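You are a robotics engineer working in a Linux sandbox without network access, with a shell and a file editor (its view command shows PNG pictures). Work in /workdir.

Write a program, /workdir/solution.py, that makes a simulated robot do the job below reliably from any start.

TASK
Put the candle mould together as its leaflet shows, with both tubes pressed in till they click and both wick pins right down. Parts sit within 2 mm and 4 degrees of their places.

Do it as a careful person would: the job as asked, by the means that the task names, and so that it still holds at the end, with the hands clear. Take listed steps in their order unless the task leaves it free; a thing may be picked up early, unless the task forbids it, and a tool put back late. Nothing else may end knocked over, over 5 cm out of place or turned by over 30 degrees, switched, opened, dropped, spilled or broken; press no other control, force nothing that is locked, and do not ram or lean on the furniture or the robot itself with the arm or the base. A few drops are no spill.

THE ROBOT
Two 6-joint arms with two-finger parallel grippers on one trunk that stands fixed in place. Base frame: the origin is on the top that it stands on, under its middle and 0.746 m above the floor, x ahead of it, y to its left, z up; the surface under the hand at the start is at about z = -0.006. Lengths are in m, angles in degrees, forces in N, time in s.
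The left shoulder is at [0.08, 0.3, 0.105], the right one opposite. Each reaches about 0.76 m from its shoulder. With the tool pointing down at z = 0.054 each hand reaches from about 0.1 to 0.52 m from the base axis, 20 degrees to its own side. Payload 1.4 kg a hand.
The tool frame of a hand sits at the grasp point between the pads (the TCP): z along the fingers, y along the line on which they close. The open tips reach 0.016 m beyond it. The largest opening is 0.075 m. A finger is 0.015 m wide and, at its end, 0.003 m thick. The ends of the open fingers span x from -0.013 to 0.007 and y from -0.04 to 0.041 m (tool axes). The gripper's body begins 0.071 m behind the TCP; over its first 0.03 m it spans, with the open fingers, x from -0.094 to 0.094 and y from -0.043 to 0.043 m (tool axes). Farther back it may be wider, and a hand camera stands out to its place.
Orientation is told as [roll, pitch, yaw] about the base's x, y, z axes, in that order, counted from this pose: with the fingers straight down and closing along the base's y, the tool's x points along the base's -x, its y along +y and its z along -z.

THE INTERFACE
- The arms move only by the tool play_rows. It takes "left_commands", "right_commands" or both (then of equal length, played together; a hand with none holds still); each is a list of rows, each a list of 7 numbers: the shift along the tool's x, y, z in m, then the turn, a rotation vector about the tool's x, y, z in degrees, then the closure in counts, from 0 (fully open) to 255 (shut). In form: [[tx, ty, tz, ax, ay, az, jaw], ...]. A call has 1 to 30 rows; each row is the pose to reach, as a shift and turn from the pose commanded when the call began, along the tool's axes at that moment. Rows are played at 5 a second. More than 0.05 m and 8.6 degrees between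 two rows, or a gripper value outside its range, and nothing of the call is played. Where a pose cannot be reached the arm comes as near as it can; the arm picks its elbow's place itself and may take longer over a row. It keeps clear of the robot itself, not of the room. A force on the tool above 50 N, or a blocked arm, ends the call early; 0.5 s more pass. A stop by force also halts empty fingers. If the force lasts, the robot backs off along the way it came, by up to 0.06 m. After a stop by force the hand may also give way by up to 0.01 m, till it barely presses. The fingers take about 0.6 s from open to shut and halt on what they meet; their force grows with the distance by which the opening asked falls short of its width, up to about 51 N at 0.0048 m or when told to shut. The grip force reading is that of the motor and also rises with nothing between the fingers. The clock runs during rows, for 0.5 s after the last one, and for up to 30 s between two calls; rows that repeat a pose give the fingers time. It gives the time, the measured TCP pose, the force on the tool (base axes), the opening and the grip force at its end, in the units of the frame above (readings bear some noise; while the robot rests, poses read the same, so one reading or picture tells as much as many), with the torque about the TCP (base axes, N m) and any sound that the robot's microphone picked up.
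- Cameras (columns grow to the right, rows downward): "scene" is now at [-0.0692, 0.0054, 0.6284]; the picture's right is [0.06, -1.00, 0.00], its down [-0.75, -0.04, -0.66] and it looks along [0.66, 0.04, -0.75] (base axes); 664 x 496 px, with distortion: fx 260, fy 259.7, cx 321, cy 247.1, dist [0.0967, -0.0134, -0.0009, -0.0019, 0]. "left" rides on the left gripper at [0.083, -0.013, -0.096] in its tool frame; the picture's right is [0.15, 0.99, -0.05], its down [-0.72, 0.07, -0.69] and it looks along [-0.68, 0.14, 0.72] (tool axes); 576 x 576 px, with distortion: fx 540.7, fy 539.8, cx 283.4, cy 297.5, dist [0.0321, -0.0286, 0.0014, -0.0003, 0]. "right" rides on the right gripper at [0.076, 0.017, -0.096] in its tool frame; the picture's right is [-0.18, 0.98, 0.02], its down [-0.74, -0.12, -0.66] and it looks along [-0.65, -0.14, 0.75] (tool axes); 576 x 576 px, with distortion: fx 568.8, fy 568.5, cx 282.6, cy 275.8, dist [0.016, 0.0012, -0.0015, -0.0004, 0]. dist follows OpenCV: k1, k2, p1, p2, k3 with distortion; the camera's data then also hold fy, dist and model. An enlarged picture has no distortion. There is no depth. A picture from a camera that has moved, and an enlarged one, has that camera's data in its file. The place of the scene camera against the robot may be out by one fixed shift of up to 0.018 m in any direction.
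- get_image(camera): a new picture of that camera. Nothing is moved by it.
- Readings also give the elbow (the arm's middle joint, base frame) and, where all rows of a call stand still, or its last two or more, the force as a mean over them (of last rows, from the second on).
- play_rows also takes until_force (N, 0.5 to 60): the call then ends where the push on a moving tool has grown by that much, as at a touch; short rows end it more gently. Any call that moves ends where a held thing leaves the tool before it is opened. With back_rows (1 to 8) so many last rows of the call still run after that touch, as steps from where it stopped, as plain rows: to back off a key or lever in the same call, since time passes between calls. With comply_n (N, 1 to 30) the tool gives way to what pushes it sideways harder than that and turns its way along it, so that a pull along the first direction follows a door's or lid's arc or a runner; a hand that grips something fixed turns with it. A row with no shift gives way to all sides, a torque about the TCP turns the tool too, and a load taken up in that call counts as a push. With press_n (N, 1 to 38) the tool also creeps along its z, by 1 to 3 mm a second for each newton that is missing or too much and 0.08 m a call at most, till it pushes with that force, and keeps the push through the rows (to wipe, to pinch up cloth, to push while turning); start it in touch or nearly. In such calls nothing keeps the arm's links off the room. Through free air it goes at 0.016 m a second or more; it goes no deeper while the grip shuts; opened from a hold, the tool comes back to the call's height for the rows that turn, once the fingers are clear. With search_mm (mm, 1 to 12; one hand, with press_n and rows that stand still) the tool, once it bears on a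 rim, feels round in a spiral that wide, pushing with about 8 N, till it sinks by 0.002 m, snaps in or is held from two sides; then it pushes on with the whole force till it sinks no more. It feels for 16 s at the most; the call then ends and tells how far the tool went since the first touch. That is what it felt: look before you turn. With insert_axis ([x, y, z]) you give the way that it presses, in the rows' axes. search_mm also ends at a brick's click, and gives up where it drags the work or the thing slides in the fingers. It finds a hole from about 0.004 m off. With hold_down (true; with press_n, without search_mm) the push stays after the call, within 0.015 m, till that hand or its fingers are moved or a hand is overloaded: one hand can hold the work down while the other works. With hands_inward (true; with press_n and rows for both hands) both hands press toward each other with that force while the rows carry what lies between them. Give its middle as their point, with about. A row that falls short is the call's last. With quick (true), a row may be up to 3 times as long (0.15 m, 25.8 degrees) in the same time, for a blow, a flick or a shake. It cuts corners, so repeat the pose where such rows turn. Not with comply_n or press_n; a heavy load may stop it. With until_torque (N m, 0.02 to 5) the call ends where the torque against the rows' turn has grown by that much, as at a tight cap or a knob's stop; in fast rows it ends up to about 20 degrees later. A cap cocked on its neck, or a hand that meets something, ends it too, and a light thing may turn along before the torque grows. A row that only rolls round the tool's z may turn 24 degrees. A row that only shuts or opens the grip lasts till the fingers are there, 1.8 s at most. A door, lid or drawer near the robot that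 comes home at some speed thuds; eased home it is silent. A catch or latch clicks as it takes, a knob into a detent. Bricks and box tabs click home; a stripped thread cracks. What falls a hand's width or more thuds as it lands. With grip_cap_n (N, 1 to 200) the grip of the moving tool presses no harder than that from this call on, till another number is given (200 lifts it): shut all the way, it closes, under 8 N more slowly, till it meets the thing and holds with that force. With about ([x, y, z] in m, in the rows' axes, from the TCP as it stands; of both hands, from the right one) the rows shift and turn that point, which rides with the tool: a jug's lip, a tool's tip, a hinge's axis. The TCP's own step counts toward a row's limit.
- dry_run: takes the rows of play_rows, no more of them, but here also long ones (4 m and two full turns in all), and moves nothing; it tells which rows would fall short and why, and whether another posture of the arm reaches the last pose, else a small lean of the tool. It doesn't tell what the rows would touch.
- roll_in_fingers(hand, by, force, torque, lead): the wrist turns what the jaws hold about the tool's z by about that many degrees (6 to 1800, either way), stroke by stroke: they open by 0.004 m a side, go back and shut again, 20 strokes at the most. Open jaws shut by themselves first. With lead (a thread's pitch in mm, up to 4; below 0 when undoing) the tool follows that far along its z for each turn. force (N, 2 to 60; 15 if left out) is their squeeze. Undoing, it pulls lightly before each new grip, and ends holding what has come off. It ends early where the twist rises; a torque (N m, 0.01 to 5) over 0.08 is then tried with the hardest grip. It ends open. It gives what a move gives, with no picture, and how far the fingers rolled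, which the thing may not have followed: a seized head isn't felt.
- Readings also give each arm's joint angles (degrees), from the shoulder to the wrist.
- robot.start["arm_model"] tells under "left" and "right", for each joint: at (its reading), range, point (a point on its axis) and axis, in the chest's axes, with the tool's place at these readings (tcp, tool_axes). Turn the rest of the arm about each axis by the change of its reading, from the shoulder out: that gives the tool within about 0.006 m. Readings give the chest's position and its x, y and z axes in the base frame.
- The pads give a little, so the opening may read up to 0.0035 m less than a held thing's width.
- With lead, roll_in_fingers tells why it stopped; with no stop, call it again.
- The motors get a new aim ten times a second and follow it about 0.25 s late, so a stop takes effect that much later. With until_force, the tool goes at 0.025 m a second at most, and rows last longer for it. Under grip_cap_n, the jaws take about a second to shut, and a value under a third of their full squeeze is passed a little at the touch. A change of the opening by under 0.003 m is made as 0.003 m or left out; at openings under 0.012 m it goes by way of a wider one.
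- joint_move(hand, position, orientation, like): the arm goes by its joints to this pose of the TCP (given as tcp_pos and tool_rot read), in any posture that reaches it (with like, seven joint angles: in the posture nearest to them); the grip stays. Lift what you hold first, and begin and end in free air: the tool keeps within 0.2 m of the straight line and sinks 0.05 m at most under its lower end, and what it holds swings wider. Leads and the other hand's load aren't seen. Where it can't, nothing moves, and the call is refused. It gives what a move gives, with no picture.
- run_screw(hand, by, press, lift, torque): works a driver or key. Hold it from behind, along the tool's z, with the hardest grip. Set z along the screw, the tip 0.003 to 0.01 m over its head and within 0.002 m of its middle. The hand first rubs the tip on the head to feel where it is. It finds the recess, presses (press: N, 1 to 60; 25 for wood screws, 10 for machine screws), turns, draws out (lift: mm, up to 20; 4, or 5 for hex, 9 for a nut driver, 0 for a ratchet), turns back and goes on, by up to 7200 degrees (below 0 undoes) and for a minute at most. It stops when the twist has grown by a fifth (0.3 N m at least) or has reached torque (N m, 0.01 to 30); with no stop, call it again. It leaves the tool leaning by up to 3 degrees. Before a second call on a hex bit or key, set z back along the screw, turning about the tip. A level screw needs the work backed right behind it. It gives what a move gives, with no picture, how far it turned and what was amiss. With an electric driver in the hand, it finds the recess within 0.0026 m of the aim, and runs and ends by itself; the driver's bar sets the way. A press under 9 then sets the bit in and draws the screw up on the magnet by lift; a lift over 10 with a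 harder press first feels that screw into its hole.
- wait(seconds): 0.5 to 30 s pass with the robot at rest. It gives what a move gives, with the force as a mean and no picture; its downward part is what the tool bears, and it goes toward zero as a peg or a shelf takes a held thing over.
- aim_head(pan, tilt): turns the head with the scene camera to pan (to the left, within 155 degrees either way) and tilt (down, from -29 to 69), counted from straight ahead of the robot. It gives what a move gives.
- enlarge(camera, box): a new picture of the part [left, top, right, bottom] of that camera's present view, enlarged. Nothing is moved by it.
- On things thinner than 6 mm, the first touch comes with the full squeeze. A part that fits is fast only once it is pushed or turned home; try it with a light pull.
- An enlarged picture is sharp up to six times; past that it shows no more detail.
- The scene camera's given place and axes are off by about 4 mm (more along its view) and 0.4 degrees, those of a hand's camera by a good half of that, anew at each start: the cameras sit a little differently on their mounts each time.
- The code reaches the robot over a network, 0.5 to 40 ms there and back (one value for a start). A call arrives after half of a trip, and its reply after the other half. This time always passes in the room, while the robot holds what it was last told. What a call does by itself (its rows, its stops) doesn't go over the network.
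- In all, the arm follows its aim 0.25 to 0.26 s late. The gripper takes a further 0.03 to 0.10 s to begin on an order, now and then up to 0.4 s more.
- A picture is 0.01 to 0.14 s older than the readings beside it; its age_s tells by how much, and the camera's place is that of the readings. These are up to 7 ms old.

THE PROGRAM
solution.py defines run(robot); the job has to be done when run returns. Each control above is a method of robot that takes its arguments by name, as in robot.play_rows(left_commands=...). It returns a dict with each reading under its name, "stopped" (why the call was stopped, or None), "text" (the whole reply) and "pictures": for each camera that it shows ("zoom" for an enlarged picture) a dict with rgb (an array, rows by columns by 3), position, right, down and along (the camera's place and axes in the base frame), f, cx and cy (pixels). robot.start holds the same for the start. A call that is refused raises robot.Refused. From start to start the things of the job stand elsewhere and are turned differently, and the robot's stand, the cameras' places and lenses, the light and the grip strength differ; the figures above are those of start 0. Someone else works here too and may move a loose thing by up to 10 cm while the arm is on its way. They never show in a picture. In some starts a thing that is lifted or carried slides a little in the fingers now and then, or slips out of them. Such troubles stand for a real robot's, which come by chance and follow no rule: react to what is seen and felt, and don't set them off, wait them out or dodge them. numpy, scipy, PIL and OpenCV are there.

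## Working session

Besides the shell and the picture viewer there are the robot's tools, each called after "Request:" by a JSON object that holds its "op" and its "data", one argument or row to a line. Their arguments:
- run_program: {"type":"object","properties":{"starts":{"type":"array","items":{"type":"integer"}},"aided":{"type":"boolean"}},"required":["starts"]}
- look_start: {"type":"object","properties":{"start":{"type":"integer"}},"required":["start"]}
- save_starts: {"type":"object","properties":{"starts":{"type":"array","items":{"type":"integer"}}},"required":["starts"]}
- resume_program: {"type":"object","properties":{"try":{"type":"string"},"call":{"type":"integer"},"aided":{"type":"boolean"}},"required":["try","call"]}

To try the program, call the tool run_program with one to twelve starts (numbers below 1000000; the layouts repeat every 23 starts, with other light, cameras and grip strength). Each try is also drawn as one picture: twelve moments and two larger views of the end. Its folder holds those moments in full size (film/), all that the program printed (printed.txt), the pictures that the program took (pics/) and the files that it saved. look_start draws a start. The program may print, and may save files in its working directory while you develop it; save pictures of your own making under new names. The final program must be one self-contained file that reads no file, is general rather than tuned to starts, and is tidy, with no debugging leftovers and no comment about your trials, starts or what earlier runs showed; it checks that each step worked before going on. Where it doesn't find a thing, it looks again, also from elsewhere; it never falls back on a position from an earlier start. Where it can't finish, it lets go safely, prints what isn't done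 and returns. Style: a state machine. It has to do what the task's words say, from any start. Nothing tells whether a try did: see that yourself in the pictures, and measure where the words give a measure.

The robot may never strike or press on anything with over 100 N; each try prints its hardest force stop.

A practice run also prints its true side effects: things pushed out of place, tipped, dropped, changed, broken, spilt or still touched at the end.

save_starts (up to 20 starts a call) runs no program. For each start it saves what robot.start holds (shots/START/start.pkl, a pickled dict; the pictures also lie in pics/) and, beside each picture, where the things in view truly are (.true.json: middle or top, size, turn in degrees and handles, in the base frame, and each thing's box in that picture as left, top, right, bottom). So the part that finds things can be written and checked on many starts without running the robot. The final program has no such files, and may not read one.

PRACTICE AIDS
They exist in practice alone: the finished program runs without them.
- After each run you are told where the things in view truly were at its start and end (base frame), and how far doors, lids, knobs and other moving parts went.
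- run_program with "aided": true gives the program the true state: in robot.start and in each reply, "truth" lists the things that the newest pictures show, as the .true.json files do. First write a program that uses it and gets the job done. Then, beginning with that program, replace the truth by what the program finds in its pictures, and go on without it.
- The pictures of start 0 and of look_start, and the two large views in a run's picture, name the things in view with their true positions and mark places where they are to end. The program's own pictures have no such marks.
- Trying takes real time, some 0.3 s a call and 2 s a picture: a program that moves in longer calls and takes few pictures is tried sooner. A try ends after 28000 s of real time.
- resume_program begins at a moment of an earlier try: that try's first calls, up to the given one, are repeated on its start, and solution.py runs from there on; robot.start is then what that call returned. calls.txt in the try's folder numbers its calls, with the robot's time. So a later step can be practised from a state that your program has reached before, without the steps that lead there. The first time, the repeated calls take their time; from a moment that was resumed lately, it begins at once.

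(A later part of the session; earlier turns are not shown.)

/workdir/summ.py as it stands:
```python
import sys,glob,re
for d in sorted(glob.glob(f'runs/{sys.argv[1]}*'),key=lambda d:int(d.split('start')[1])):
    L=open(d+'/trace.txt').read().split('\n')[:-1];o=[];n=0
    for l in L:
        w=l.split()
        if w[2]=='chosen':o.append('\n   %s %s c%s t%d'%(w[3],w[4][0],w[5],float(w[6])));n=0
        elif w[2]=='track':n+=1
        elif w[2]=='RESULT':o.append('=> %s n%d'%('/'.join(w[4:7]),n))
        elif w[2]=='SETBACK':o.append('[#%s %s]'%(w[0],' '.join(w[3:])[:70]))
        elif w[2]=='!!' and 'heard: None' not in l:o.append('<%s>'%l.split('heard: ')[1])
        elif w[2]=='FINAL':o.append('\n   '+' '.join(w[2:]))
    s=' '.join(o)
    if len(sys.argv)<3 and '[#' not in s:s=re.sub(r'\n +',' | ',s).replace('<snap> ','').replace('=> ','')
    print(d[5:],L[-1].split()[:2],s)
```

```bash
cd /workdir && ls && wc -l src/*.py && python3 summ.py 022 2>&1 | tail -60
```

```text
build.sh
calls.py
dev.py
ed.py
fall.py
handerr.pkl
mont.py
pics
runs
shots
show.py
show2.py
sim.py
solution.py
src
src_014
src_017
src_019
src_022
start0
summ.py
t1.py
t2.py
t_clut.py
t_clut2.py
t_col.py
t_dims.py
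t_err.py
t_fine.py
t_fric.py
t_geo.py
t_hand0.py
t_hand1.py
t_hand2.py
t_leaf.py
t_ped.py
t_post.py
t_rank.py
t_rank2.py
t_reach.py
t_search.py
t_tour.py
tile.py
tr.sh
v
x_fine.py
x_fric.py
x_in.py
x_over.py
    99 src/a_geom.py
   135 src/b2_models.py
    84 src/b_shape.py
   406 src/c_vision.py
   301 src/d_arm.py
    20 src/dev_draw.py
    26 src/dev_drop.py
    43 src/dev_models.py
    36 src/dev_trace.py
   264 src/dev_vision_old.py
   305 src/e_bench.py
   290 src/f_plan.py
   531 src/g_job.py
    36 src/kin0.py
  2576 total
022_start0 ['347', '667'] 
   tube l c2.08 t8 [#57 the left hand doesn't see the tube] 
   tube l c2.09 t8 [#84 DROP tube [343.51 226.02 81.82]] <thud> [#85 the held thing left the tool] 
   tube l c2.15 t0 <snap> => 0.19/0.00/0.13 n5 [#211 no tube is in sight] [#266 no tube is in sight] [#320 no tube is in sight] [#343 no tube can be taken] 
   FINAL [tube 0.19 0.00 0.12]
022_start3 ['594', '1058'] 
   tube l c1.68 t0 <snap> => 0.14/0.39/0.05 n4 
   tube l c2.30 t8 <snap> => 0.01/0.16/0.12 n4 
   pan l c3.46 t0 => 0.77/0.36/0.39 n4 
   bridge l c5.53 t8 [#205 DROP bridge [267.55 -53.57 123.89]] <thud> [#206 the held thing left the tool] 
   bridge l c9.11 t16 => 0.86/0.67/1.38 n6 
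   pin l c4.46 t26 [#290 DROP pin [445.99 -3.64 79.06]] [#291 the held thing left the tool] 
   pin l c4.27 t32 => 0.32/0.37/0.41 n10 
   pin l c6.09 t56 [#432 the left arm was stopped: out of reach] 
   pin r c4.74 t38 [#494 the right hand doesn't see the pin] [#522 no pin can be taken] [#545 no pin can be taken] [#568 no pin can be taken] [#589 no pin can be taken] 
   FINAL [tube 0.15 0.39 0.11] [tube 0.02 0.16 0.11] [pan 0.41 0.33 0.24] [bridge 0.93 0.73 0.69] [pin 0.28 0.37 0.41]
022_start6 ['576', '1156'] 
   tube l c1.73 t0 <snap> => 0.30/-0.03/0.05 n4 
   tube l c2.54 t0 [#107 the left hand doesn't see the tube] 
   tube l c2.36 t0 <snap> => 0.26/0.15/0.04 n6 
   pan l c3.88 t0 [#190 the left arm was stopped: stopped in row 6 (left hand): the held thing] 
   pan l c3.92 t0 => 0.22/-0.06/0.23 n4 
   bridge l c5.22 t0 => 0.61/0.27/0.35 n5 
   pin l c4.57 t26 [#319 DROP pin [399.71 1.05 127.01]] <thud, thud> [#320 the held thing left the tool] 
   pin l c4.18 t26 => 0.41/-0.61/0.37 n11 
   pin l c5.30 t56 => 1.38/-0.37/0.76 n19 
   FINAL [tube 0.32 -0.03 0.12] [tube 0.27 0.15 0.08] [pan 0.20 0.13 0.18] [bridge 0.93 0.62 0.14] [pin 0.39 -0.56 0.60] [pin 1.37 -0.37 0.76]
022_start11 ['425', '818'] 
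   tube l c1.73 t0 [#67 DROP tube [340.54 206.45 116.11]] <thud> [#68 the held thing left the tool] 
   tube l c1.73 t0 <snap> => 0.30/0.14/0.08 n6 [#216 no tube is in sight] [#283 no tube is in sight] [#353 no tube is in sight] [#419 no tube is in sight] 
   FINAL [tube 0.31 0.14 0.09]
022_start14 ['578', '1127'] 
   tube l c1.70 t0 <snap> => 0.26/0.74/0.25 n5 
   tube l c2.11 t0 <snap> => 0.16/0.44/0.20 n6 
   pan l c3.56 t0 => 0.55/0.37/0.29 n4 
   bridge l c6.03 t8 [#236 DROP bridge [ 165.14 -127.56 143.28]] <thud> [#237 the held thing left the tool] 
   bridge l c7.24 t16 => 1.06/0.96/1.73 n6 
   pin r c4.01 t26 [#332 DROP pin [422.75 -7.94 107.38]] [#333 the held thing left the tool] 
   pin r c4.06 t26 [#360 the pin isn't where it was] => 0.49/-0.60/0.07 n9 
   pin l c4.18 t26 [#471 the pin doesn't enter its seat] [#485 the mould isn't in sight] [#492 the mould isn't in sight] [#499 the mould isn't in sight] [#506 the mould isn't in sight] [#513 the mould isn't in sight] [#520 the mould isn't in sight] [#527 the mould isn't in sight] [#534 the mould isn't in sight] [#541 the mould isn't in sight] [#548 the mould isn't in sight] [#555 the mould isn't in sight] [#562 the mould isn't in sight] 
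   FINAL [tube 0.27 0.74 0.26] [tube 0.17 0.44 0.25] [pan 0.43 0.36 0.31] [bridge 0.82 1.03 0.44] [pin 0.24 -0.48 0.09]
```

```bash
cd /workdir && cat src/g_job.py
```

```text
# --------------------------------------------------------------------------
# The job
# --------------------------------------------------------------------------

PAN_LEVEL = FOOT_TOP + COLLAR_TOP
BRIDGE_LEVEL = PAN_LEVEL + NOTCH - BRIDGE_UNDERSIDE
PIN_LEVEL = BRIDGE_LEVEL + BRIDGE_TOP - KNOB

# The leaflet's order: each kind of part, with its seats in the foot's axes.
LEAFLET = {"tube": [(-PITCH, 0, FOOT_TOP), (PITCH, 0, FOOT_TOP)],
           "pan": [(0, 0, PAN_LEVEL)],
           "bridge": [(0, 0, BRIDGE_LEVEL)],
           "pin": [(-PITCH, 0, PIN_LEVEL), (PITCH, 0, PIN_LEVEL)]}

# Of a part against its seat. aside: its largest level offset where it meets the seat;
# rise: its height over home; angle: its turn
Misfit = collections.namedtuple("Misfit", "aside rise angle")


class Job:
    """A state machine. Each state is a method that gives the next state.

    prepare, calibrate; then for each part survey, choose, approach, grasp, lift, carry, align,
    enter, lower or slide, press, centre, release, inspect; at last finish. A setback leads
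    through recover back to survey, a lost part to seek, and an awkward grip to set_down."""

    PATIENCE = 12           # setbacks in a row, with no part added

    def __init__(self, robot):
        self.link = Link(robot)
        self.arms = [Arm(self.link, side) for side in ("left", "right")]
        self.bench = Bench(self.link, self.arms)
        self.planner = Planner(self.bench)
        self.seated, self.clicked = {}, []
        self.arm = self.part = self.place = self.hold = self.grip = None
        self.viewers, self.engaged = [], False
        self.setbacks = self.most_built = 0

    def run(self):
        after_setback = {self.prepare: self.prepare, self.calibrate: self.prepare,
                         self.survey: self.survey, self.seek: self.survey,
                         self.choose: self.survey, self.recover: self.survey}
        state = self.prepare
        while state:
            trace("==", state.__name__)
            try:
                state = state()
            except Setback as setback:
                print(f"Setback in {state.__name__}: {setback}")
                trace("SETBACK", setback)
                self.setbacks += 1
                state = after_setback.get(state, self.recover)
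            if self.setbacks > self.PATIENCE and state not in (self.finish, None):
                state = self.give_up

    # What is done

    def built(self):
        return {place: part for place, part in self.seated.items()
                if part in self.bench.foot.riders}

    def undone(self):
        """The empty seats, by kind, in the leaflet's order."""
        empty = {kind: [place for place in places if place not in self.built()]
                 for kind, places in LEAFLET.items()}
        return [(kind, places) for kind, places in empty.items() if places]

    # The part against its seat

    def seat(self, place):
        foot = self.bench.foot
        return pose(foot.T[:3, :3], foot.point(place))

    def home(self, part, place):
        """The pose in a seat that is most like the part's present one. A pin makes for the hole
        in the bridge until it is in, and then for the middle of its tube."""
        seat = self.seat(place)
        if part.kind == "pin":
            bridge = self.seated[LEAFLET["bridge"][0]]
            holes = bridge.point([(-PITCH, 0, BRIDGE_TOP), (PITCH, 0, BRIDGE_TOP)])
            hole = min(holes, key=lambda p: length(p - seat[:3, 3]))
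            seat[2, 3] = hole[2] - KNOB * part.size
            if part.T[2, 3] > hole[2] - 12:
                seat[:2, 3] = hole[:2]
        if part.kind in ROUND:
            return pose(turn(swing(part.T[:3, 2], Z)) @ part.T[:3, :3], seat[:3, 3])
        return min(likenesses(part.kind, seat), key=lambda T: apart(T, part.T)[1])

    def meeting(self, part, place):
        """The points of a part that matter most for going into its seat."""
        if part.kind not in ROUND:
            return np.array([-PITCH * X, PITCH * X])
        rise = part.T[2, 3] - self.home(part, place)[2, 3]
        return np.array([Z * max(MOUTH[part.kind] - rise / part.size, 0)])

    def offsets(self, part, place):
        points = self.meeting(part, place)
        return flat(part.point(points) - part.at(self.home(part, place)).point(points))

    def misfit(self, part=None, place=None):
        part, place = part or self.part, place or self.place
        home, aside = self.home(part, place), max(map(length, self.offsets(part, place)))
        return Misfit(aside, part.T[2, 3] - home[2, 3], apart(home, part.T)[1])

    def entered(self, part=None, place=None):
        """Whether a part is past the mouth of its seat."""
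        part, misfit = part or self.part, self.misfit(part, place)
        return (misfit.aside < 4 and misfit.angle < 9
                and misfit.rise < MOUTH[part.kind] * part.size - 3)

    def sits(self, part, place):
        aside, rise, angle = self.misfit(part, place)
        return aside < 1.8 and rise < (0.6 if part.kind == "pin" else 1.7) and angle < 3

    # Looking and feeling

    def measure(self, reach=0):
        """The part's misfit, from new pictures."""
        part = self.part
        if self.arm.held:
            self.check_grip()
        part.T = shifted(part.T, Z * max(-self.misfit().rise, 0))
        sunk_pin = part.kind == "pin" and part.T[2, 3] < 40
        trace("      expect", *self.misfit())
        for wide, twist in ((reach, 0.3 if sunk_pin else 4), (16, 12)):
            if self.bench.track(part, self.viewers, wide, twist):
                trace("   misfit", part.kind, self.offsets(part, self.place).mean(0)[:2], self.misfit().rise, turn_of(part.T @ inverse(self.home(part, self.place))), "F", self.arm.read("ft_force"))
                return self.misfit()
        raise Setback(f"the {part.kind} isn't seen at the mould")

    def sight(self, part, leeway, reach, twist=4, swings=(0,)):
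        """Corrects a part's pose by the working hand's own camera; gives how far it was off.
        The swings are turns between the pads, which it tries till one fits well."""
        view, start, tool = self.arm.view(), part.T, self.arm.tool()
        others = [body for body in self.bench.things() if body is not self.part]
        best, found = SEEN, None
        for angle in swings:
            part.T = turned(start, tool[:3, 1] * angle, apply(tool, PINCH))
            support = Fit([(view, part)], {part: leeway}, others).acquire(reach, twist, 0.03)
            trace("sight", support, angle, apart(part.T, start), views=[view], bodies=[part], others=others)
            if support > best:
                best, found = support + 0.05, part.T
            if support > SEEN + 0.12:
                break
        part.T = start if found is None else found
        if found is None:
            raise Setback(f"the {self.arm.side} hand doesn't see the {part.kind}")
        return length(apply((found - start) @ self.grip, PINCH))

    def sight_held(self):
        self.check_grip()
        self.sight(self.part, (4, 5), 12, 8, (0, -14, 14, -28, 28))

    def gripping(self):
        width = self.hold.width * self.part.size
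        return 0.75 * width - 2.4 < self.arm.opening() < width + 3

    def check_grip(self):
        if not self.gripping():
            raise Setback(f"the {self.part.kind} isn't between the fingers")

    # Moves that several states share

    def held_by(self):
        """The tool's pose on the part, as it really is."""
        return inverse(self.part.T) @ self.arm.tool()

    def over_seat(self, rise):
        """The tool's pose with the held part at a height over its seat."""
        T = shifted(self.home(self.part, self.place), Z * rise)
        return self.arm.tool(self.arm.reaching(T @ self.held_by(), T[:3, 3]))

    def steer(self, rise, nudges=3):
        """Moves the held part to a height over its seat."""
        arm, part, goal = self.arm, self.part, self.over_seat(rise)
        if np.greater(apart(goal, arm.tool()), (5, 2)).any() or not nudges:
            arm.glide(goal, stride=4)
        point = apply(inverse(arm.tool()), part.point(self.meeting(part, self.place).mean(0)))
        weights = np.array([1, 1, 0.4, 0.7, 0.7, 0.2 if part.kind in ROUND else 0.9])
        for _ in range(nudges):
            if not arm.nudge(goal, point, weights):
                break

    def post_watcher(self):
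        """Brings the free hand's camera to where it sees the part meet its seat."""
        home = self.home(self.part, self.place)
        post = self.planner.post(Plan(0, self.arm, self.part, self.hold, self.held_by(), home))
        self.viewers = [self.arm]
        trace("post", post)
        if post is not None:
            watcher = self.planner.other(self.arm)
            self.planner.tried.append(watcher.tool(post))
            self.planner.travel(watcher, post)
            self.viewers.append(watcher)

    def clear_of_part(self, tool):
        """How far the tool has to rise from this pose till the fingertips are over the part."""
        return max(self.part.corners()[:, 2].max() - apply(tool, PINCH)[2] + 8, -2)

    def let_go(self):
        arm = self.arm
        arm.ease_off()
        arm.open_to(max(self.hold.loose, arm.opening()))
        arm.glide(shifted(arm.tool(), Z * (self.clear_of_part(arm.tool()) + 20)))
        arm.open_to(arm.WIDEST if self.engaged else arm.opening())

    def park(self):
        for arm in sorted(self.arms, key=lambda arm: arm is self.arm):
            self.planner.park(arm)
            if not arm.held and arm.jaw:
                arm.open_to(arm.WIDEST)

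    # States

    def prepare(self):
        for arm in self.arms:
            arm.find_mount(self.link.start["pictures"][arm.side])
            if np.abs(arm.joints() - arm.home).max() < 20:
                raised = pose(aimed(0, 30), flat(arm.pivots[0]) + (240, 0, 240))
                arm.follow([arm.posture(raised)[0], arm.parked()], 38)
        self.park()
        self.bench.first_look()
        self.bench.survey()
        return self.calibrate

    def calibrate(self):
        """Shows the bench to each hand's camera from several sides."""
        bench, sightings = self.bench, []
        for arm in self.arms:
            for q in self.planner.tour(arm, 4 + self.setbacks):
                with contextlib.suppress(Setback):
                    self.planner.travel(arm, q, margin=45)
                    view = arm.view()
                    fit = Fit([(view, part) for part in bench.parts], {view.carrier: (10, 3)},
                              bench.things())
                    if fit.acquire(55, 7, 0.07, 3) > SEEN:
                        sightings.append((arm, arm.joints(), view))
                    trace("tour", np.array(list(fit.support.values())), sum(fit.count.values()), fit.drift(), views=[view], bodies=bench.parts, others=fit.others)
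            self.planner.travel(arm, arm.parked(), margin=45)
            if sum(sighting[0] is arm for sighting in sightings) < 3:
                raise Setback(f"the {arm.side} hand doesn't see enough of the bench")
        bench.calibrate(sightings)
        return self.survey

    def survey(self):
        self.park()
        self.bench.survey()
        if self.arm and self.arm.held:
            return self.carry
        if not self.undone():
            return self.finish
        kind, _ = self.undone()[0]
        return self.choose if any(part.kind == kind for part in self.bench.loose()) else self.seek

    def seek(self):
        """Goes over the table with the hands' cameras for a part that the head doesn't see."""
        bench, (kind, _) = self.bench, self.undone()[0]
        middles = itertools.product(*(np.arange(a + 80, b, 165) for a, b in zip(*TABLE)))
        for middle in sorted(map(np.array, middles), key=lambda m: length(m - bench.foot.T[:2, 3])):
            patch = np.array(list(itertools.product(*(middle[:, None] + (-50, 0, 50)), [20])))
            for arm in sorted(self.arms, key=lambda arm: -arm.radius(pose(p=patch.mean(0)))):
                post = self.planner.lookout(arm, patch, [])
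                if post is None:
                    continue
                self.planner.park(self.planner.other(arm))
                self.planner.tried.append(arm.tool(post))
                self.planner.travel(arm, post)
                search = Search(arm.view(), bench.parts, middle - 95, middle + 95)
                if bench.find(kind, search, by_hand=True):
                    self.park()
                    return self.choose
                break
        self.setbacks += 3
        raise Setback(f"no {kind} is in sight")

    def choose(self):
        """Picks the next part, its seat, and the arm and grip for it."""
        planner, (kind, places) = self.planner, self.undone()[0]
        parts = [part for part in self.bench.loose() if part.kind == kind]
        parts = [part for part in parts if not lies(part)] or parts
        pairs = list(itertools.product(parts, places))
        stuck = [pair for pair in pairs if kind in PUSHING and self.entered(*pair)][:1]
        hold = (RAISING if lies(parts[0]) else TAKING)[kind]
        if stuck and (kind == "tube" or 0.5 < self.misfit(*stuck[0]).rise < 10):
            hold = PUSHING[kind]

        def placing(place):
            if stuck:
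                return lambda arm, part, grip: (0, self.home(part, place))
            return functools.partial(planner.seating, seat=self.seat(place))

        options = sorted(((plan, place) for part, place in stuck or pairs
                          for plan in planner.plans(part, hold, placing(place))),
                         key=lambda option: option[0].cost)
        if options:
            watched = (option for option in options if planner.post(option[0]) is not None)
            plan, self.place = next(watched, options[0])
        else:
            plans = [plan for part in parts if not stuck for plan in planner.removals(part)]
            if not plans:
                self.setbacks += 2
                self.bench.doubt(parts[0])
                raise Setback(f"no {kind} can be taken")
            plan, self.place = cheapest(plans), places[0]
        _, self.arm, self.part, self.hold, self.grip, _ = plan
        self.engaged = bool(stuck)
        trace("chosen", kind + "!" * len(stuck) + "_" * (not options), self.arm.side, plan.cost, 180 - slant(self.grip), self.place, plan.grip[:3, 3])
        planner.tried.append(self.part.T @ self.grip)
        return self.approach

    def approach(self):
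        tool = self.part.T @ self.grip
        over = shifted(tool, Z * (self.clear_of_part(tool) + 22))
        self.arm.open_to(self.hold.wide)
        self.planner.travel(self.arm, self.arm.reaching(over))
        return self.grasp

    def grasp(self):
        """Brings the fingers round the part, guided by the hand's camera, and shuts them."""
        arm, seen = self.arm, self.part.at(self.part.T)
        leeway = (4, 3 if lies(seen) else 1 if seen.kind == "pin" else (0.5, 0.5, 3))
        clear = self.clear_of_part(seen.T @ self.grip)
        try:
            self.sight(seen, leeway, 10)
        except Setback:
            self.bench.doubt(self.part)
            raise
        arm.glide(shifted(seen.T @ self.grip, Z * (clear + 6)))
        if self.sight(seen, leeway, 5) > 5:
            raise Setback(f"the {seen.kind} has moved")
        arm.glide(seen.T @ self.grip, stride=6)
        for _ in range(6):
            self.sight(seen, leeway, 5)
            off = (seen.T @ self.grip - arm.tool())[:3, 3]
            trace("   off", off @ arm.tool()[:3, :3], turn_of(inverse(arm.tool()) @ seen.T @ self.grip))
            if length(off) < 1.8 and abs(off @ arm.tool()[:3, 1]) < 1:
                break
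            if length(off) > 10:
                raise Setback(f"the {arm.side} hand doesn't get to the {seen.kind}")
            arm.nudge(seen.T @ self.grip, PINCH, np.array([1, 1, 1, 0.5, 0.5, 0.5]))
        arm.open_to(0)
        trace("   gripped", arm.opening(), self.hold.width * seen.size, arm.read("gripper_force"))
        self.check_grip()
        if not self.engaged:
            self.part.T, arm.held = seen.T, self.part
            return self.lift
        self.post_watcher()
        if self.hold in PUSHING.values():
            return self.press
        arm.held = self.part
        return self.slide

    def lift(self):
        arm, part = self.arm, self.part
        in_block = part.kind == "pin" and not lies(part)
        arm.glide(shifted(arm.tool(), part.T[:3, 2] * 52 if in_block else Z * 25))
        self.sight_held()
        self.bench.glance()
        return self.carry

    def carry(self):
        arm, part = self.arm, self.part
        cost, goal = self.planner.seating(arm, part, self.held_by(), self.seat(self.place), 1)
        if cost == np.inf or self.place not in self.undone()[0][1]:
            return self.set_down
        over = shifted(goal, Z * (MOUTH[part.kind] * part.size + 20))
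        self.planner.travel(arm, arm.reaching(over @ self.held_by(), over[:3, 3]))
        self.post_watcher()
        return self.align

    def align(self):
        hover = MOUTH[self.part.kind] * self.part.size + 3.5
        for attempt in range(12):
            aside, rise, _ = self.measure(0 if attempt else 12)
            _, angle = apart(self.over_seat(hover), self.arm.tool())
            if aside < 0.8 + 0.05 * attempt and angle < 1.2 and rise < hover + 3:
                return self.enter
            self.steer(hover)
        raise Setback(f"the {self.part.kind} doesn't come over its seat")

    def enter(self):
        """Lowers the part, without force, till it is past the mouth of its seat."""
        self.link.clicks = 0
        for depth in (7, 9):
            self.steer(MOUTH[self.part.kind] * self.part.size - depth, 0)
            self.engaged = self.entered()
            self.measure(4)
            self.engaged = self.entered()
            if self.engaged:
                return self.slide if self.part.kind == "pin" else self.lower
        raise Setback(f"the {self.part.kind} doesn't enter its seat")

    def lower(self):
        """Lowers the part in the middle of the play that its seat leaves it."""
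        tube = self.part.kind == "tube"
        low = 4 if tube else 0.3
        aside, rise, angle = self.misfit()
        for attempt in range(7):
            if rise < low + 2 and aside < 0.6 + 0.08 * attempt and angle < 1.5:
                break
            self.steer(low, 1)
            aside, rise, angle = self.measure(4)
        return self.press if tube else self.release

    def slide(self):
        """Pushes a pin down through the tight hole in the bridge, with just the force it needs."""
        force = 4
        for stroke in range(30):
            rise = (self.misfit() if stroke % 4 != 3 else self.measure(4)).rise - 7
            if rise < 0:
                return self.press
            self.arm.push(self.arm.reaching(self.over_seat(rise)), self.part.middle(), -Z * force)
            trace("   slide", force, self.arm.read("ft_force"), *self.misfit())
            force = np.clip(force + 0.3 * (self.misfit().rise - rise), 1, 20)
        raise Setback("the pin doesn't slide down")

    def press(self):
        """Pushes a tube till it clicks, or a pin till its knob is down, no harder than needed."""
        arm, part = self.arm, self.part
        home = self.over_seat(0) if arm.held else shifted(arm.tool(), -Z * (self.misfit().rise + 2))
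        strongest = 42 if not arm.held else 30 if part.kind == "tube" else 22
        for force in range(6, strongest + 1, 4):
            arm.push(arm.reaching(home), part.middle(), -Z * force)
            trace("   push", force, arm.read("ft_force"), (arm.tool() - home)[:3, 3], turn_of(arm.tool() @ inverse(home)), arm.opening())
            if part.kind == "tube" and (self.link.clicks or force == 42):
                self.clicked.append(part)
                break
            if arm.tool()[2, 3] < home[2, 3] - 4.5:
                break
            if part.kind == "pin" and force > 6 and self.measure(4).rise < (force - 10) / 20:
                return self.centre if arm.held else self.release
        return self.release

    def centre(self):
        """Urges a pin's knob, and with it bridge and pan, to the middle of their play, and presses
        it down again there."""
        arm, force = self.arm, np.zeros(3)
        arm.ease_off()
        start = arm.joints()
        for attempt in range(7):
            if self.measure(4).aside < 0.7 + 0.05 * attempt:
                break
            force -= 0.35 * self.offsets(self.part, self.place)[0].clip(-2, 2)
            arm.push(start, apply(arm.tool(), PINCH), force)
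            trace("   urge", force, arm.joints() - start)
        if force.any():
            arm.ease_off()
            arm.push(arm.joints(), self.part.middle(), -Z * 9)
        return self.release

    def release(self):
        self.let_go()
        return self.inspect

    def inspect(self):
        """Checks the new part, and the pin before it, which it may have dragged aside."""
        part, riders = self.part, self.bench.foot.riders
        self.measure(5)
        trace("RESULT", part.kind, *self.misfit())
        if part.kind == "tube" and part not in self.clicked:
            raise Setback("the tube hasn't clicked")
        self.seated[self.place] = part
        riders.append(part)
        for place, other in self.built().items():
            if (other is part or other.kind == "pin") and not self.sits(other, place):
                riders.remove(other)
        if len(riders) <= self.most_built:
            raise Setback("no more parts sit right than before")
        self.most_built, self.setbacks, self.planner.tried = len(riders), 0, []
        return self.survey

    def set_down(self):
        """Puts the held part on the table, so that it can be found and taken anew."""
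        arm, grip = self.arm, self.held_by()
        cost, rest = self.planner.resting(arm, self.part, grip, self.planner.free_places(self.part))
        if cost == np.inf:
            raise Setback(f"there is no place to put the {self.part.kind}")
        trace("rest", cost, rest[:3, 3], slant(rest))
        self.planner.travel(arm, arm.reaching(shifted(rest @ grip, Z * 30)))
        self.sight_held()
        arm.glide(rest @ self.held_by(), stride=4)
        arm.open_to(max(self.hold.loose, arm.opening() + 5))
        arm.glide(arm.tool() @ pose(p=-Z * 20), stride=4)
        self.let_go()
        self.park()
        self.bench.parts.remove(self.part)
        self.setbacks += 1
        return self.survey

    def recover(self):
        """Frees the working hand. A part that is in its seat stays there."""
        arm, part = self.arm, self.part
        arm.ease_off()
        if arm.held and not self.gripping():
            arm.held = None
            aside, rise, _ = self.misfit()
            if aside > 8:
                self.bench.parts.remove(part)
            elif not self.engaged:
                part.T = shifted(part.T, Z * (MOUTH[part.kind] * part.size - 5 - rise))
        if not arm.held:
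            self.let_go()
        elif self.engaged:
            return self.release
        else:
            arm.glide(shifted(arm.tool(), Z * 20))
            self.sight_held()
        return self.survey

    def give_up(self):
        """Leaves the hands empty and clear of the work."""
        if self.arm and self.arm.held and not self.engaged:
            with contextlib.suppress(Setback):
                self.set_down()
        for step in ([self.let_go] if self.arm else []) + [self.park]:
            with contextlib.suppress(Setback):
                step()
        return self.finish

    def finish(self):
        trace("FINAL", *[(part.kind, *self.misfit(part, place)) for place, part in self.built().items()])
        for kind, places in self.undone():
            print(f"Not done: {len(places)} of {len(LEAFLET[kind])} {kind} seats still to fill.")
        if not self.undone():
            print("The candle mould is put together.")


def run(robot):
    Job(robot).run()
```

```bash
cd /workdir && cat src/e_bench.py
```

```text
# --------------------------------------------------------------------------
# The bench: what stands where
# --------------------------------------------------------------------------

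KIT = {"foot": 1, "tube": 2, "block": 1, "pan": 1, "bridge": 1, "pin": 2}
TABLE = ((80, -230), (560, 430))          # the stretch that the hands can work on
SEEN, CLEAR = 0.52, 0.66                  # the support of a part that is there: least, and usual

# Leeways
ON_TABLE = ((5, 5, 0.05), (0.02, 0.02, 4))
STANDING_PIN = ((5, 5, 1), (3, 3, 0.02))
FALLEN = ((5, 5, 2), (2, 2, 4))

# Parts that have fallen over: on their sides, and the bridge also on its back.
LYING = {"tube": [pose(turn(Y * 87.7), (-45, 0, 18))],
         "pin": [pose(turn(Y * 86.8), (-80, 0, 1.6))],
         "bridge": [pose(turn(X * 90), (0, 12, 8)), pose(turn(X * 180), Z * BRIDGE_TOP)]}


def rests(kind, size, fallen=False):
    """The ways in which a part may stand, or lie, at the origin."""
    if fallen:
        poses = [pose(turn(Z * yaw)) @ T for T in LYING[kind] for yaw in range(0, 360, 3)]
    elif kind == "pin":
        leans = itertools.product((-4, -2, 0, 2, 4), (-2, 2), (0,))
        poses = [pose(turn(lean), Z * 5.5) for lean in leans]
    else:
        poses = [pose(turn(Z * yaw)) for yaw in range(0, 180, 180 if kind == "tube" else 3)]
    return [Body(kind, scaled(T, size), SHAPES[kind], size) for T in poses]


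def lies(part):
    return slant(part.T) > 45


def leaflets_in(view):
    """The leaflets that stand on the table: large, white, printed, with a long lower edge."""
    hsv = cv2.cvtColor(view.rgb, cv2.COLOR_RGB2HSV)
    white = ((hsv[..., 1] < 64) & (hsv[..., 2] > 165)).astype(np.uint8)
    joined = cv2.morphologyEx(white, cv2.MORPH_CLOSE, np.ones((5, 5)))
    joined = cv2.morphologyEx(joined, cv2.MORPH_OPEN, np.ones((3, 3)))
    for contour in cv2.findContours(joined, cv2.RETR_EXTERNAL, cv2.CHAIN_APPROX_SIMPLE)[0]:
        hull = cv2.approxPolyDP(cv2.convexHull(contour), 2.5, True)[:, 0]
        if len(hull) < 3 or cv2.contourArea(hull) < 4000:
            continue
        if white[cv2.fillConvexPoly(np.zeros_like(white), hull, 1) > 0].mean() > 0.93:
            continue
        ends = max(zip(hull, np.roll(hull, -1, axis=0)), key=lambda side: side[0][0] - side[1][0])
        right, left = (view.on_level(end, 0) for end in ends)
        T = pose(turn(Z * (bearing(left - right) - 90)), (left + right) / 2)
        if 200 < length(left - right) < 600 and 350 < T[0, 3] < 900 and abs(T[1, 3]) < 600:
            yield Body("leaflet", T, leaflet_shape(length(left - right) + 10))


def boards_in(view):
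    """Large patches that are paler than the table: boards with other work on them."""
    low, cell = np.array([110, -420, 20]), 4
    grid = low + cell * np.moveaxis(np.indices((110, 130, 1))[..., 0], 0, 2)
    tone = sample(view.tone, view.project(grid))
    pale = (tone[..., 1] > np.percentile(tone[..., 1], 30) + 0.13) & (np.ptp(tone, axis=2) > 0.2)
    patches = cv2.morphologyEx(cv2.medianBlur(pale.astype(np.uint8), 15), cv2.MORPH_CLOSE,
                               np.ones((9, 9)))
    for contour in cv2.findContours(patches.T.copy(), cv2.RETR_EXTERNAL, cv2.CHAIN_APPROX_SIMPLE)[0]:
        middle, sides, angle = cv2.minAreaRect(contour)
        half = np.append(sides, 0) * cell / 2
        if half[:2].min() > 50:
            T = pose(turn(Z * angle), flat(low) + cell * np.append(middle, 0))
            yield Body("board", T, block_of(-half, half + Z * 65))


class Bench:
    """The room's frame is that of the scene camera, with the table at z = 0."""

    def __init__(self, link, arms):
        self.link, self.arms = link, arms
        self.head, self.aims = None, itertools.cycle([(15, 56), (0, 50), (25, 62)])
        self.parts, self.leaflets, self.boards = [], [], []
        self.spots = []         # places where parts have stood, so that there is room for one
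        self.doubted = []       # parts that the head took to be there, but no hand could take

    def of(self, kind):
        return [part for part in self.parts if part.kind == kind]

    @property
    def foot(self):
        return self.of("foot")[0]

    def loose(self):
        return [part for part in self.parts if part not in self.foot.whole()]

    def missing(self):
        return [kind for kind, count in KIT.items() for _ in range(count - len(self.of(kind)))]

    def things(self):
        """All that may hide something."""
        return self.parts + [body for arm in self.arms for body in arm.bodies()]

    def view(self, points=None, margin=0.0):
        return self.link.view("scene", self.head, np.eye(4), points, margin)

    def overview(self, known=()):
        (x0, y0), (x1, y1) = TABLE
        corners = np.array([(x0 + 20, y0, 0), (x0 + 50, y1 + 20, 0), (x1, y0, 130), (x1, y1, 90)])
        return Search(self.view(corners), known, *TABLE)

    def rescale(self, factor, cameras=()):
        """Stretches all that the scene camera has seen, which its pictures can't tell apart."""
        under = flat(self.head.T[:3, 3])
        for body in [self.head, *self.parts, *self.leaflets, *self.boards, *cameras]:
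            body.T = shifted(body.T, (factor - 1) * (body.T[:3, 3] - under))
            body.size *= factor

    # Finding things

    def first_look(self):
        """Aims the head, and finds leaflets, boards, the foot and the kit's size."""
        pan, tilt = next(self.aims)
        self.link.call("aim_head", pan=pan, tilt=tilt)
        picture = self.link.call("get_image", camera="scene")["pictures"]["scene"]
        self.head = Body("head", shifted(camera_pose(picture), Z * 5))
        view = View(picture, self.head, np.eye(4))
        self.leaflets, self.boards = list(leaflets_in(view)), list(boards_in(view))
        feet = [foot for size in (0.92, 0.96, 1.0, 1.04, 1.08) for foot in rests("foot", size)]
        for foot in itertools.islice(self.overview().best(feet), 4):
            view = self.view(foot.corners(), 15)
            if Fit([(view, foot)], {foot: ((9, 9, 15), ON_TABLE[1])}).acquire(6, 2, 0.03) > SEEN:
                eye = self.head.T[:3, 3]
                stretch = eye[2] / (eye[2] - foot.T[2, 3])
                foot.T = pose(foot.T[:3, :3], eye + stretch * (foot.T[:3, 3] - eye))
                foot.size *= stretch
                self.parts = [foot]
                return
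        raise Setback("the mould's foot isn't in sight")

    def confirm(self, part, view=None):
        """Looks closely for a part near its supposed place, and corrects the place. Gives the
        fit, or None if the part isn't there."""
        bodies, before = part.whole(), part.T
        view = view or self.view(np.vstack([body.corners() for body in bodies]), 15)
        replaced = self.foot.whole() if part.kind == "foot" else bodies
        others = [body for body in self.things() if body not in replaced]
        leeway = FALLEN if lies(part) else STANDING_PIN if part.kind == "pin" else ON_TABLE
        fit = Fit([(view, body) for body in bodies], {part: leeway}, bodies + others)
        supports = [fit.acquire(6, 3)]
        if not part.riders:
            outline = Outline(view, part, others, halo=2).search(4)
            supports += [outline.support()] + [1.3 * outline.least_support()] * lies(part)
        trace("confirm", part.kind, min(supports), part.T[:3, 3], slant(part.T), np.array(supports), np.array(list(fit.support.values())), list(fit.count.values()), views=[view], bodies=bodies, others=fit.others)
        if min(supports) > SEEN:
            return fit
        part.move(before)
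        return None

    def screened(self, part):
        """Whether most of a part is hidden from the head."""
        points, eye = part.balls()[0], self.head.T[:3, 3]
        hidden = [body.hides(points, eye) for body in self.things() if body is not part]
        return np.any(hidden, axis=0).mean() > 0.7

    def vacant(self, part):
        """Whether nothing known takes up the part's place; only pins may stand in their block."""
        return all(length(part.middle() - other.middle()) > 8
                   and part.gap(other) > (-6 if lies(part) or other in self.boards else -1)
                   for other in self.parts + self.leaflets + self.boards
                   if {part.kind, other.kind} != {"pin", "block"} or lies(part))

    def doubt(self, part):
        self.parts.remove(part)
        self.doubted.append(part)

    def find(self, kind, search, by_hand=False):
        """Adds a part of this kind, if the search shows one that isn't known yet."""
        def credible(part):
            doubts = sum(other.kind == kind and length(other.middle() - part.middle()) < 20
                         for other in self.doubted)
            return self.vacant(part) and (by_hand or doubts < 2 and not self.screened(part))

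        best, found = 0, None
        for fallen in (False, True)[:1 + (kind in LYING)]:
            likely = filter(credible, search.best(rests(kind, self.foot.size, fallen)))
            for part in itertools.islice(likely, 0 if best > CLEAR else 5 if fallen else 10):
                fit = self.confirm(part, search.view if by_hand else None)
                if fit and credible(part):
                    best, found = max((best, found), (*fit.support.values(), part),
                                      key=lambda option: option[0])
                    break
        if found:
            self.parts.append(found)
            self.spots.append(flat(found.middle()))
        return bool(found)

    def find_mould(self):
        """Finds the foot again, and forgets the parts that are no longer on it."""
        foot = self.foot
        fit = self.confirm(foot)
        if not fit:
            turns = [foot.at(rest.T) for rest in rests("foot", foot.size)]
            likely = itertools.islice(self.overview().best(turns), 4)
            foot.move(next(filter(self.confirm, likely), foot).T)
            fit = self.confirm(foot)
        if not fit:
            raise Setback("the mould isn't in sight")
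        for view, part in fit.pairs[1:]:
            alone = Fit([(view, part)], {part: (1.5, 1)}, fit.others)
            if part in fit.absent() and alone.refine((2.5, 2)) < SEEN:
                foot.riders.remove(part)
            alone.place(alone.priors)

    def survey(self):
        """Checks that all is where it was, and searches for what isn't."""
        self.find_mould()
        for part in self.loose():
            held = any(part is arm.held for arm in self.arms)
            if not (held or self.screened(part) or self.confirm(part)):
                self.parts.remove(part)
        if self.missing():
            search = self.overview(self.parts)
            for kind in self.missing():
                self.find(kind, search)

    def glance(self):
        """Checks in one picture that nothing in plain view has been moved."""
        parts = [part for part in self.parts if not any(part is arm.held for arm in self.arms)]
        view, others = self.view(np.vstack([part.corners() for part in parts]), 5), self.things()
        for part in set(parts) - set(self.foot.riders):
            fit = Fit([(view, part)], {part: ON_TABLE}, others)
            fit.refine((2,))
            fit.place(fit.priors)
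            trace("      glance", part.kind, *fit.support.values(), *fit.count.values())
            if fit.absent():
                raise Setback(f"the {part.kind} isn't where it was")

    # Calibration

    def calibrate(self, sightings):
        """Learns each arm's offsets and shift, and the true size of things, from sightings:
        (arm, joint readings, view from its hand)."""
        views = [view for _, _, view in sightings]
        close_ups = [(self.view(part.corners(), 15), part) for part in self.parts]
        leeways = {part: STANDING_PIN if part.kind == "pin" else ON_TABLE for part in self.parts}
        leeways.update({view.carrier: (6, 3) for view in views})
        leeways[self.head] = ((0.01, 0.01, 5), (0.4, 0.4, 0.001))
        fit = Fit(close_ups + list(itertools.product(views, self.parts)), leeways, self.parts)
        fit.refine()
        trace("bundle", np.mean(list(fit.support.values())), fit.drift()[-6:], views=views, bodies=self.parts, others=self.parts)
        cameras = [Body("camera", view.camera()) for view in views]
        weights = 1 / np.array([1, 1, 1, 0.25, 0.25, 0.25])
        priors = 1 / np.array(2 * [1, 1, 1, 3, 3, 3, 10, 10, 6] + [0.02])
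        for tolerance in (1000, 10, 5, 3, 3, 3):
            known = np.concatenate([[*arm.offsets, *(arm.shift - Z * 5)] for arm in self.arms])
            A, b = [np.diag(priors)], [-priors * np.append(known, 0)]
            for (arm, q, _), camera in zip(sightings, cameras):
                seen, model = camera.T @ inverse(arm.mount), arm.tool(q)
                J, i = np.zeros((6, 19)), 9 * self.arms.index(arm)
                J[:, i:i + 9] = np.hstack([arm.forward(q + arm.offsets)[1], np.eye(6, 3)])
                J[:3, 18] = flat(self.head.T[:3, 3]) - camera.T[:3, 3]
                error = weights * [*(seen - model)[:3, 3], *turn_of(seen @ inverse(model))]
                trust = 1 / np.hypot(1, (length(error) / tolerance) ** 2)
                A.append(trust * weights[:, None] * J)
                b.append(trust * error)
                trace("   residual", length(error)) if tolerance == 3 else 0
            step = np.linalg.lstsq(np.vstack(A), np.concatenate(b), rcond=None)[0]
            for arm, change in zip(self.arms, step[:18].reshape(2, 9)):
                arm.offsets, arm.shift = arm.offsets + change[:6], arm.shift + change[6:]
            self.rescale(1 + step[18], cameras)
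        trace("calibrated", self.foot.size, [(arm.offsets, arm.shift) for arm in self.arms], "rms", np.sqrt(np.mean(np.square(b[1:]), 0)) / weights)

    # Measuring at the mould

    def track(self, part, viewers, reach, twist):
        """Measures the mould and a part at it, which may be off by reach mm and twist degrees,
        in pictures from the head and from these arms. Tells whether the part is seen."""
        mould = [body for body in self.foot.whole() if body is not part]
        others = self.things()
        points = np.vstack([body.corners() for body in mould + [part]])
        views, leeways = [self.view(points, 8)], {self.foot: ON_TABLE}
        pairs = [(views[0], body) for body in mould]
        fit = Fit(pairs, leeways, others)
        if (fit.acquire(8, 3) if reach else fit.refine()) < SEEN - 0.1:
            fit.place(fit.priors)
            raise Setback("the mould isn't where it was")
        for arm in viewers:
            view = arm.view(points, 8)
            fit = Fit([(view, body) for body in mould], {view.carrier: (2, 0.6)}, others)
            support = fit.acquire(8, 1, 0.015, 1 + bool(reach))
            trace("      register", arm.side, support, sum(fit.count.values()), fit.drift())
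            if support > SEEN - 0.1 and sum(fit.count.values()) > 80:
                pairs = pairs + fit.pairs
            elif arm.held and len(viewers) == 1:
                fit.place(fit.priors)
            else:
                continue
            views.append(view)
            leeways[view.carrier] = (2, 0.6)
        fit = Fit([(view, part) for view in views], {part: (4, twist)}, others)
        support = fit.acquire(reach, twist) if reach else fit.refine()
        trace("track", part.kind, support, np.array(list(fit.support.values())), list(fit.count.values()), views=views, bodies=mould + [part], others=others)
        if support < SEEN - 0.1 or len(views) < 2:
            fit.place(fit.priors)
            return False
        leeways.update({body: (0.8, 0.5) for body in mould if body.kind not in ("foot", "tube")})
        Fit(pairs + fit.pairs, {**leeways, part: (2, twist / 2)}, others).refine((2.5, 2))
        return True
```

```bash
cd /workdir && cat tr.sh; ./tr.sh 022_start14 425 495 | cut -c1-200
```

```text
#!/bin/bash
# tr.sh RUN a b [exclude-regex]
awk -v a=$2 -v b=$3 '$1>=a && $1<=b {$2="";print}' runs/$1/trace.txt | grep -vE "${4:-confirm|track|arrived}" | sed 's/ \+/ /g; s/\[ /[/g; s/ \]/]/g; s/\([0-9]\.[0-9]\)[0-9]\([] ]\)/\1\2/g' | cut -c1-170
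425 travel right 1 -0.0 [28.9 124.8] [-39.7 -16.1 85.4 79.1 89.3 -1.0]
429 == choose
429 chosen pin left 4.1 26.0 [34.0 0 14.5] [-3.0 1.7 112.6]
429 == approach
430 travel left 1 -0.0 [102.0 19.4] [45.0 31.4 57.9 63.7 99.4 11.7]
431 == grasp
432 sight 0.8 0 [3.9 0.8] <146>
434 sight 0.8 0 [3.2 0.2] <147>
436 sight 0.8 0 [1.4 0.0] <148>
436 off [-1.9 -0.5 -1.4] [-0.2 -0.5 -0.1]
436 nudge [0.6 -1.2 2.1 -0.1 -0.5 0.2] [0. 0. -0.3 0. 0. 0.3] [0.2 -1.0 0.7 -0.6 0.5 0.3]
438 sight 0.7 0 [0.6 0.1] <149>
438 off [4.4 0.4 0.0] [-0.4 0.4 0.4]
438 nudge [-3.1 2.5 -2.1 0.8 0.1 -0.1] [0. 0. 0.2 0.7 0. 0.2] [0.1 -0.4 -0.0 0.2 0.2 0.2]
440 sight 0.8 0 [1.1 0.1] <150>
440 off [-2.2 -0.4 1.1] [-0.1 -1.0 0.6]
440 nudge [2.1 -1.7 -0. -0.1 -1.0 -0.6] [0. 0. 0.2 -0.8 0. -0.5] [0.0 -0.2 0.3 -0.2 0.1 0.0]
442 sight 0.8 0 [0.3 0.1] <151>
442 off [-1.6 -0.2 -1.2] [-0.3 -0.8 0.3]
442 nudge [0.7 -0.8 1.8 -0.0 -0.9 -0.2] [0. 0. -0.3 0. 0. 0.] [0.0 -0.0 -0.1 -0.1 0.1 -0.4]
444 sight 0.8 0 [0.6 0.1] <152>
444 off [2.7 -0.1 1.6] [-0.3 -0.4 0.5]
444 nudge [-1.3 0.9 -2.6 0.2 -0.6 -0.3] [0. 0. 0.4 0. 0. 0.2] [0.0 -0.0 0.4 -0.5 0.0 -0.1]
446 sight 0.8 0 [0.2 0.0] <153>
446 off [2.1 0.3 1.3] [-0.5 -0.5 0.5]
446 nudge [-0.7 1.0 -2.1 0.3 -0.8 -0.3] [0. 0. 0.3 0. 0. -0.3] [0.0 0.0 0.5 -0.1 0.2 0.4]
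448 gripped 12.2 13.5 51.8
448 == lift
450 sight 0.7 0 [3.1 2.5] <154>
451 glance block 0.8 243
451 glance foot 0.8 237
451 == carry
451 travel left 3 -0.0 [20.4 19.1] [46.4 6.8 69.1 86.9 72.5 -46.2]
452 post [30.3 -10.1 99.6 74.1 56.3 -67.2]
452 travel right 1 -0.0 [125.5 56.0] [30.3 -10.1 99.6 74.1 56.3 -67.2]
454 == align
454 expect 1.6 111.2 0.12
456 register left 0.7 617 [-1.3 -0.8 0.6 0.2 -0.2 0.3]
457 register right 0.7 940 [-0.8 -1.3 2.2 0.1 -0.5 -0.4]
457 misfit pin [0.9 1.1] 112.2 [1.2 -0.5 0.] F [1.5 -0.2 1.2]
458 nudge [-1.2 -0.6 0.0 -0.3 0.2 0.2] [0.1 0. 0. 0. 0. 0.3] [-0.2 -0.7 0.6 -0.4 -0.5 0.0]
459 nudge [0.8 0.9 -0.0 -0.1 0.0 0.3] [-0.2 0. 0. 0. 0. 0.2] [0.0 -0.3 0.2 -0.1 -0.0 0.3]
460 nudge [0.0 -0.3 -0.1 -0.2 -0.0 -0.1] [0. 0. 0. 0. 0. 0.] [-0.1 -0.1 0.1 -0.1 -0.1 0.2]
460 expect 0.3 96.5 0.26
462 register left 0.7 651 [-1.5 -1.5 0.1 0.3 -0.1 0.1]
463 register right 0.7 909 [-0.8 -1.2 2.5 0.0 -0.5 -0.5]
463 misfit pin [-0.4 -0.3] 96.2 [0.1 0.1 -0.] F [-0.3 -0.3 -0.9]
463 == enter
464 expect 0.5 90.3 0.28
466 register left 0.7 667 [-1.4 -1.3 -0.0 0.3 -0.0 0.1]
467 register right 0.7 905 [-0.7 -1.2 2.3 0.0 -0.4 -0.4]
467 misfit pin [0.0 0.1] 90.2 [-0.0 -0.0 -0.] F [0.9 -0.4 3.3]
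468 expect 0.2 89.4 0.60
470 register left 0.7 668 [-1.1 -1.3 0.3 0.3 -0.1 0.1]
471 register right 0.7 905 [-0.7 -1.3 2.3 0.0 -0.4 -0.4]
471 misfit pin [0.0 -0.0] 89.9 [-0.4 -0.4 0.] F [1.1 -1.1 3.7]
471 SETBACK the pin doesn't enter its seat
471 == recover
474 sight 0.7 0 [3.1 0.8] <159>
474 == survey
474 travel right 1 -0.0 [58.8 124.8] [-39.7 -16.1 85.4 79.1 89.3 -1.0]
476 travel left 1 -0.0 [14.4 103.2] [-39.8 -15.5 85.0 78.9 89.5 -0.1]
485 SETBACK the mould isn't in sight
485 == survey
492 SETBACK the mould isn't in sight
492 == survey
```

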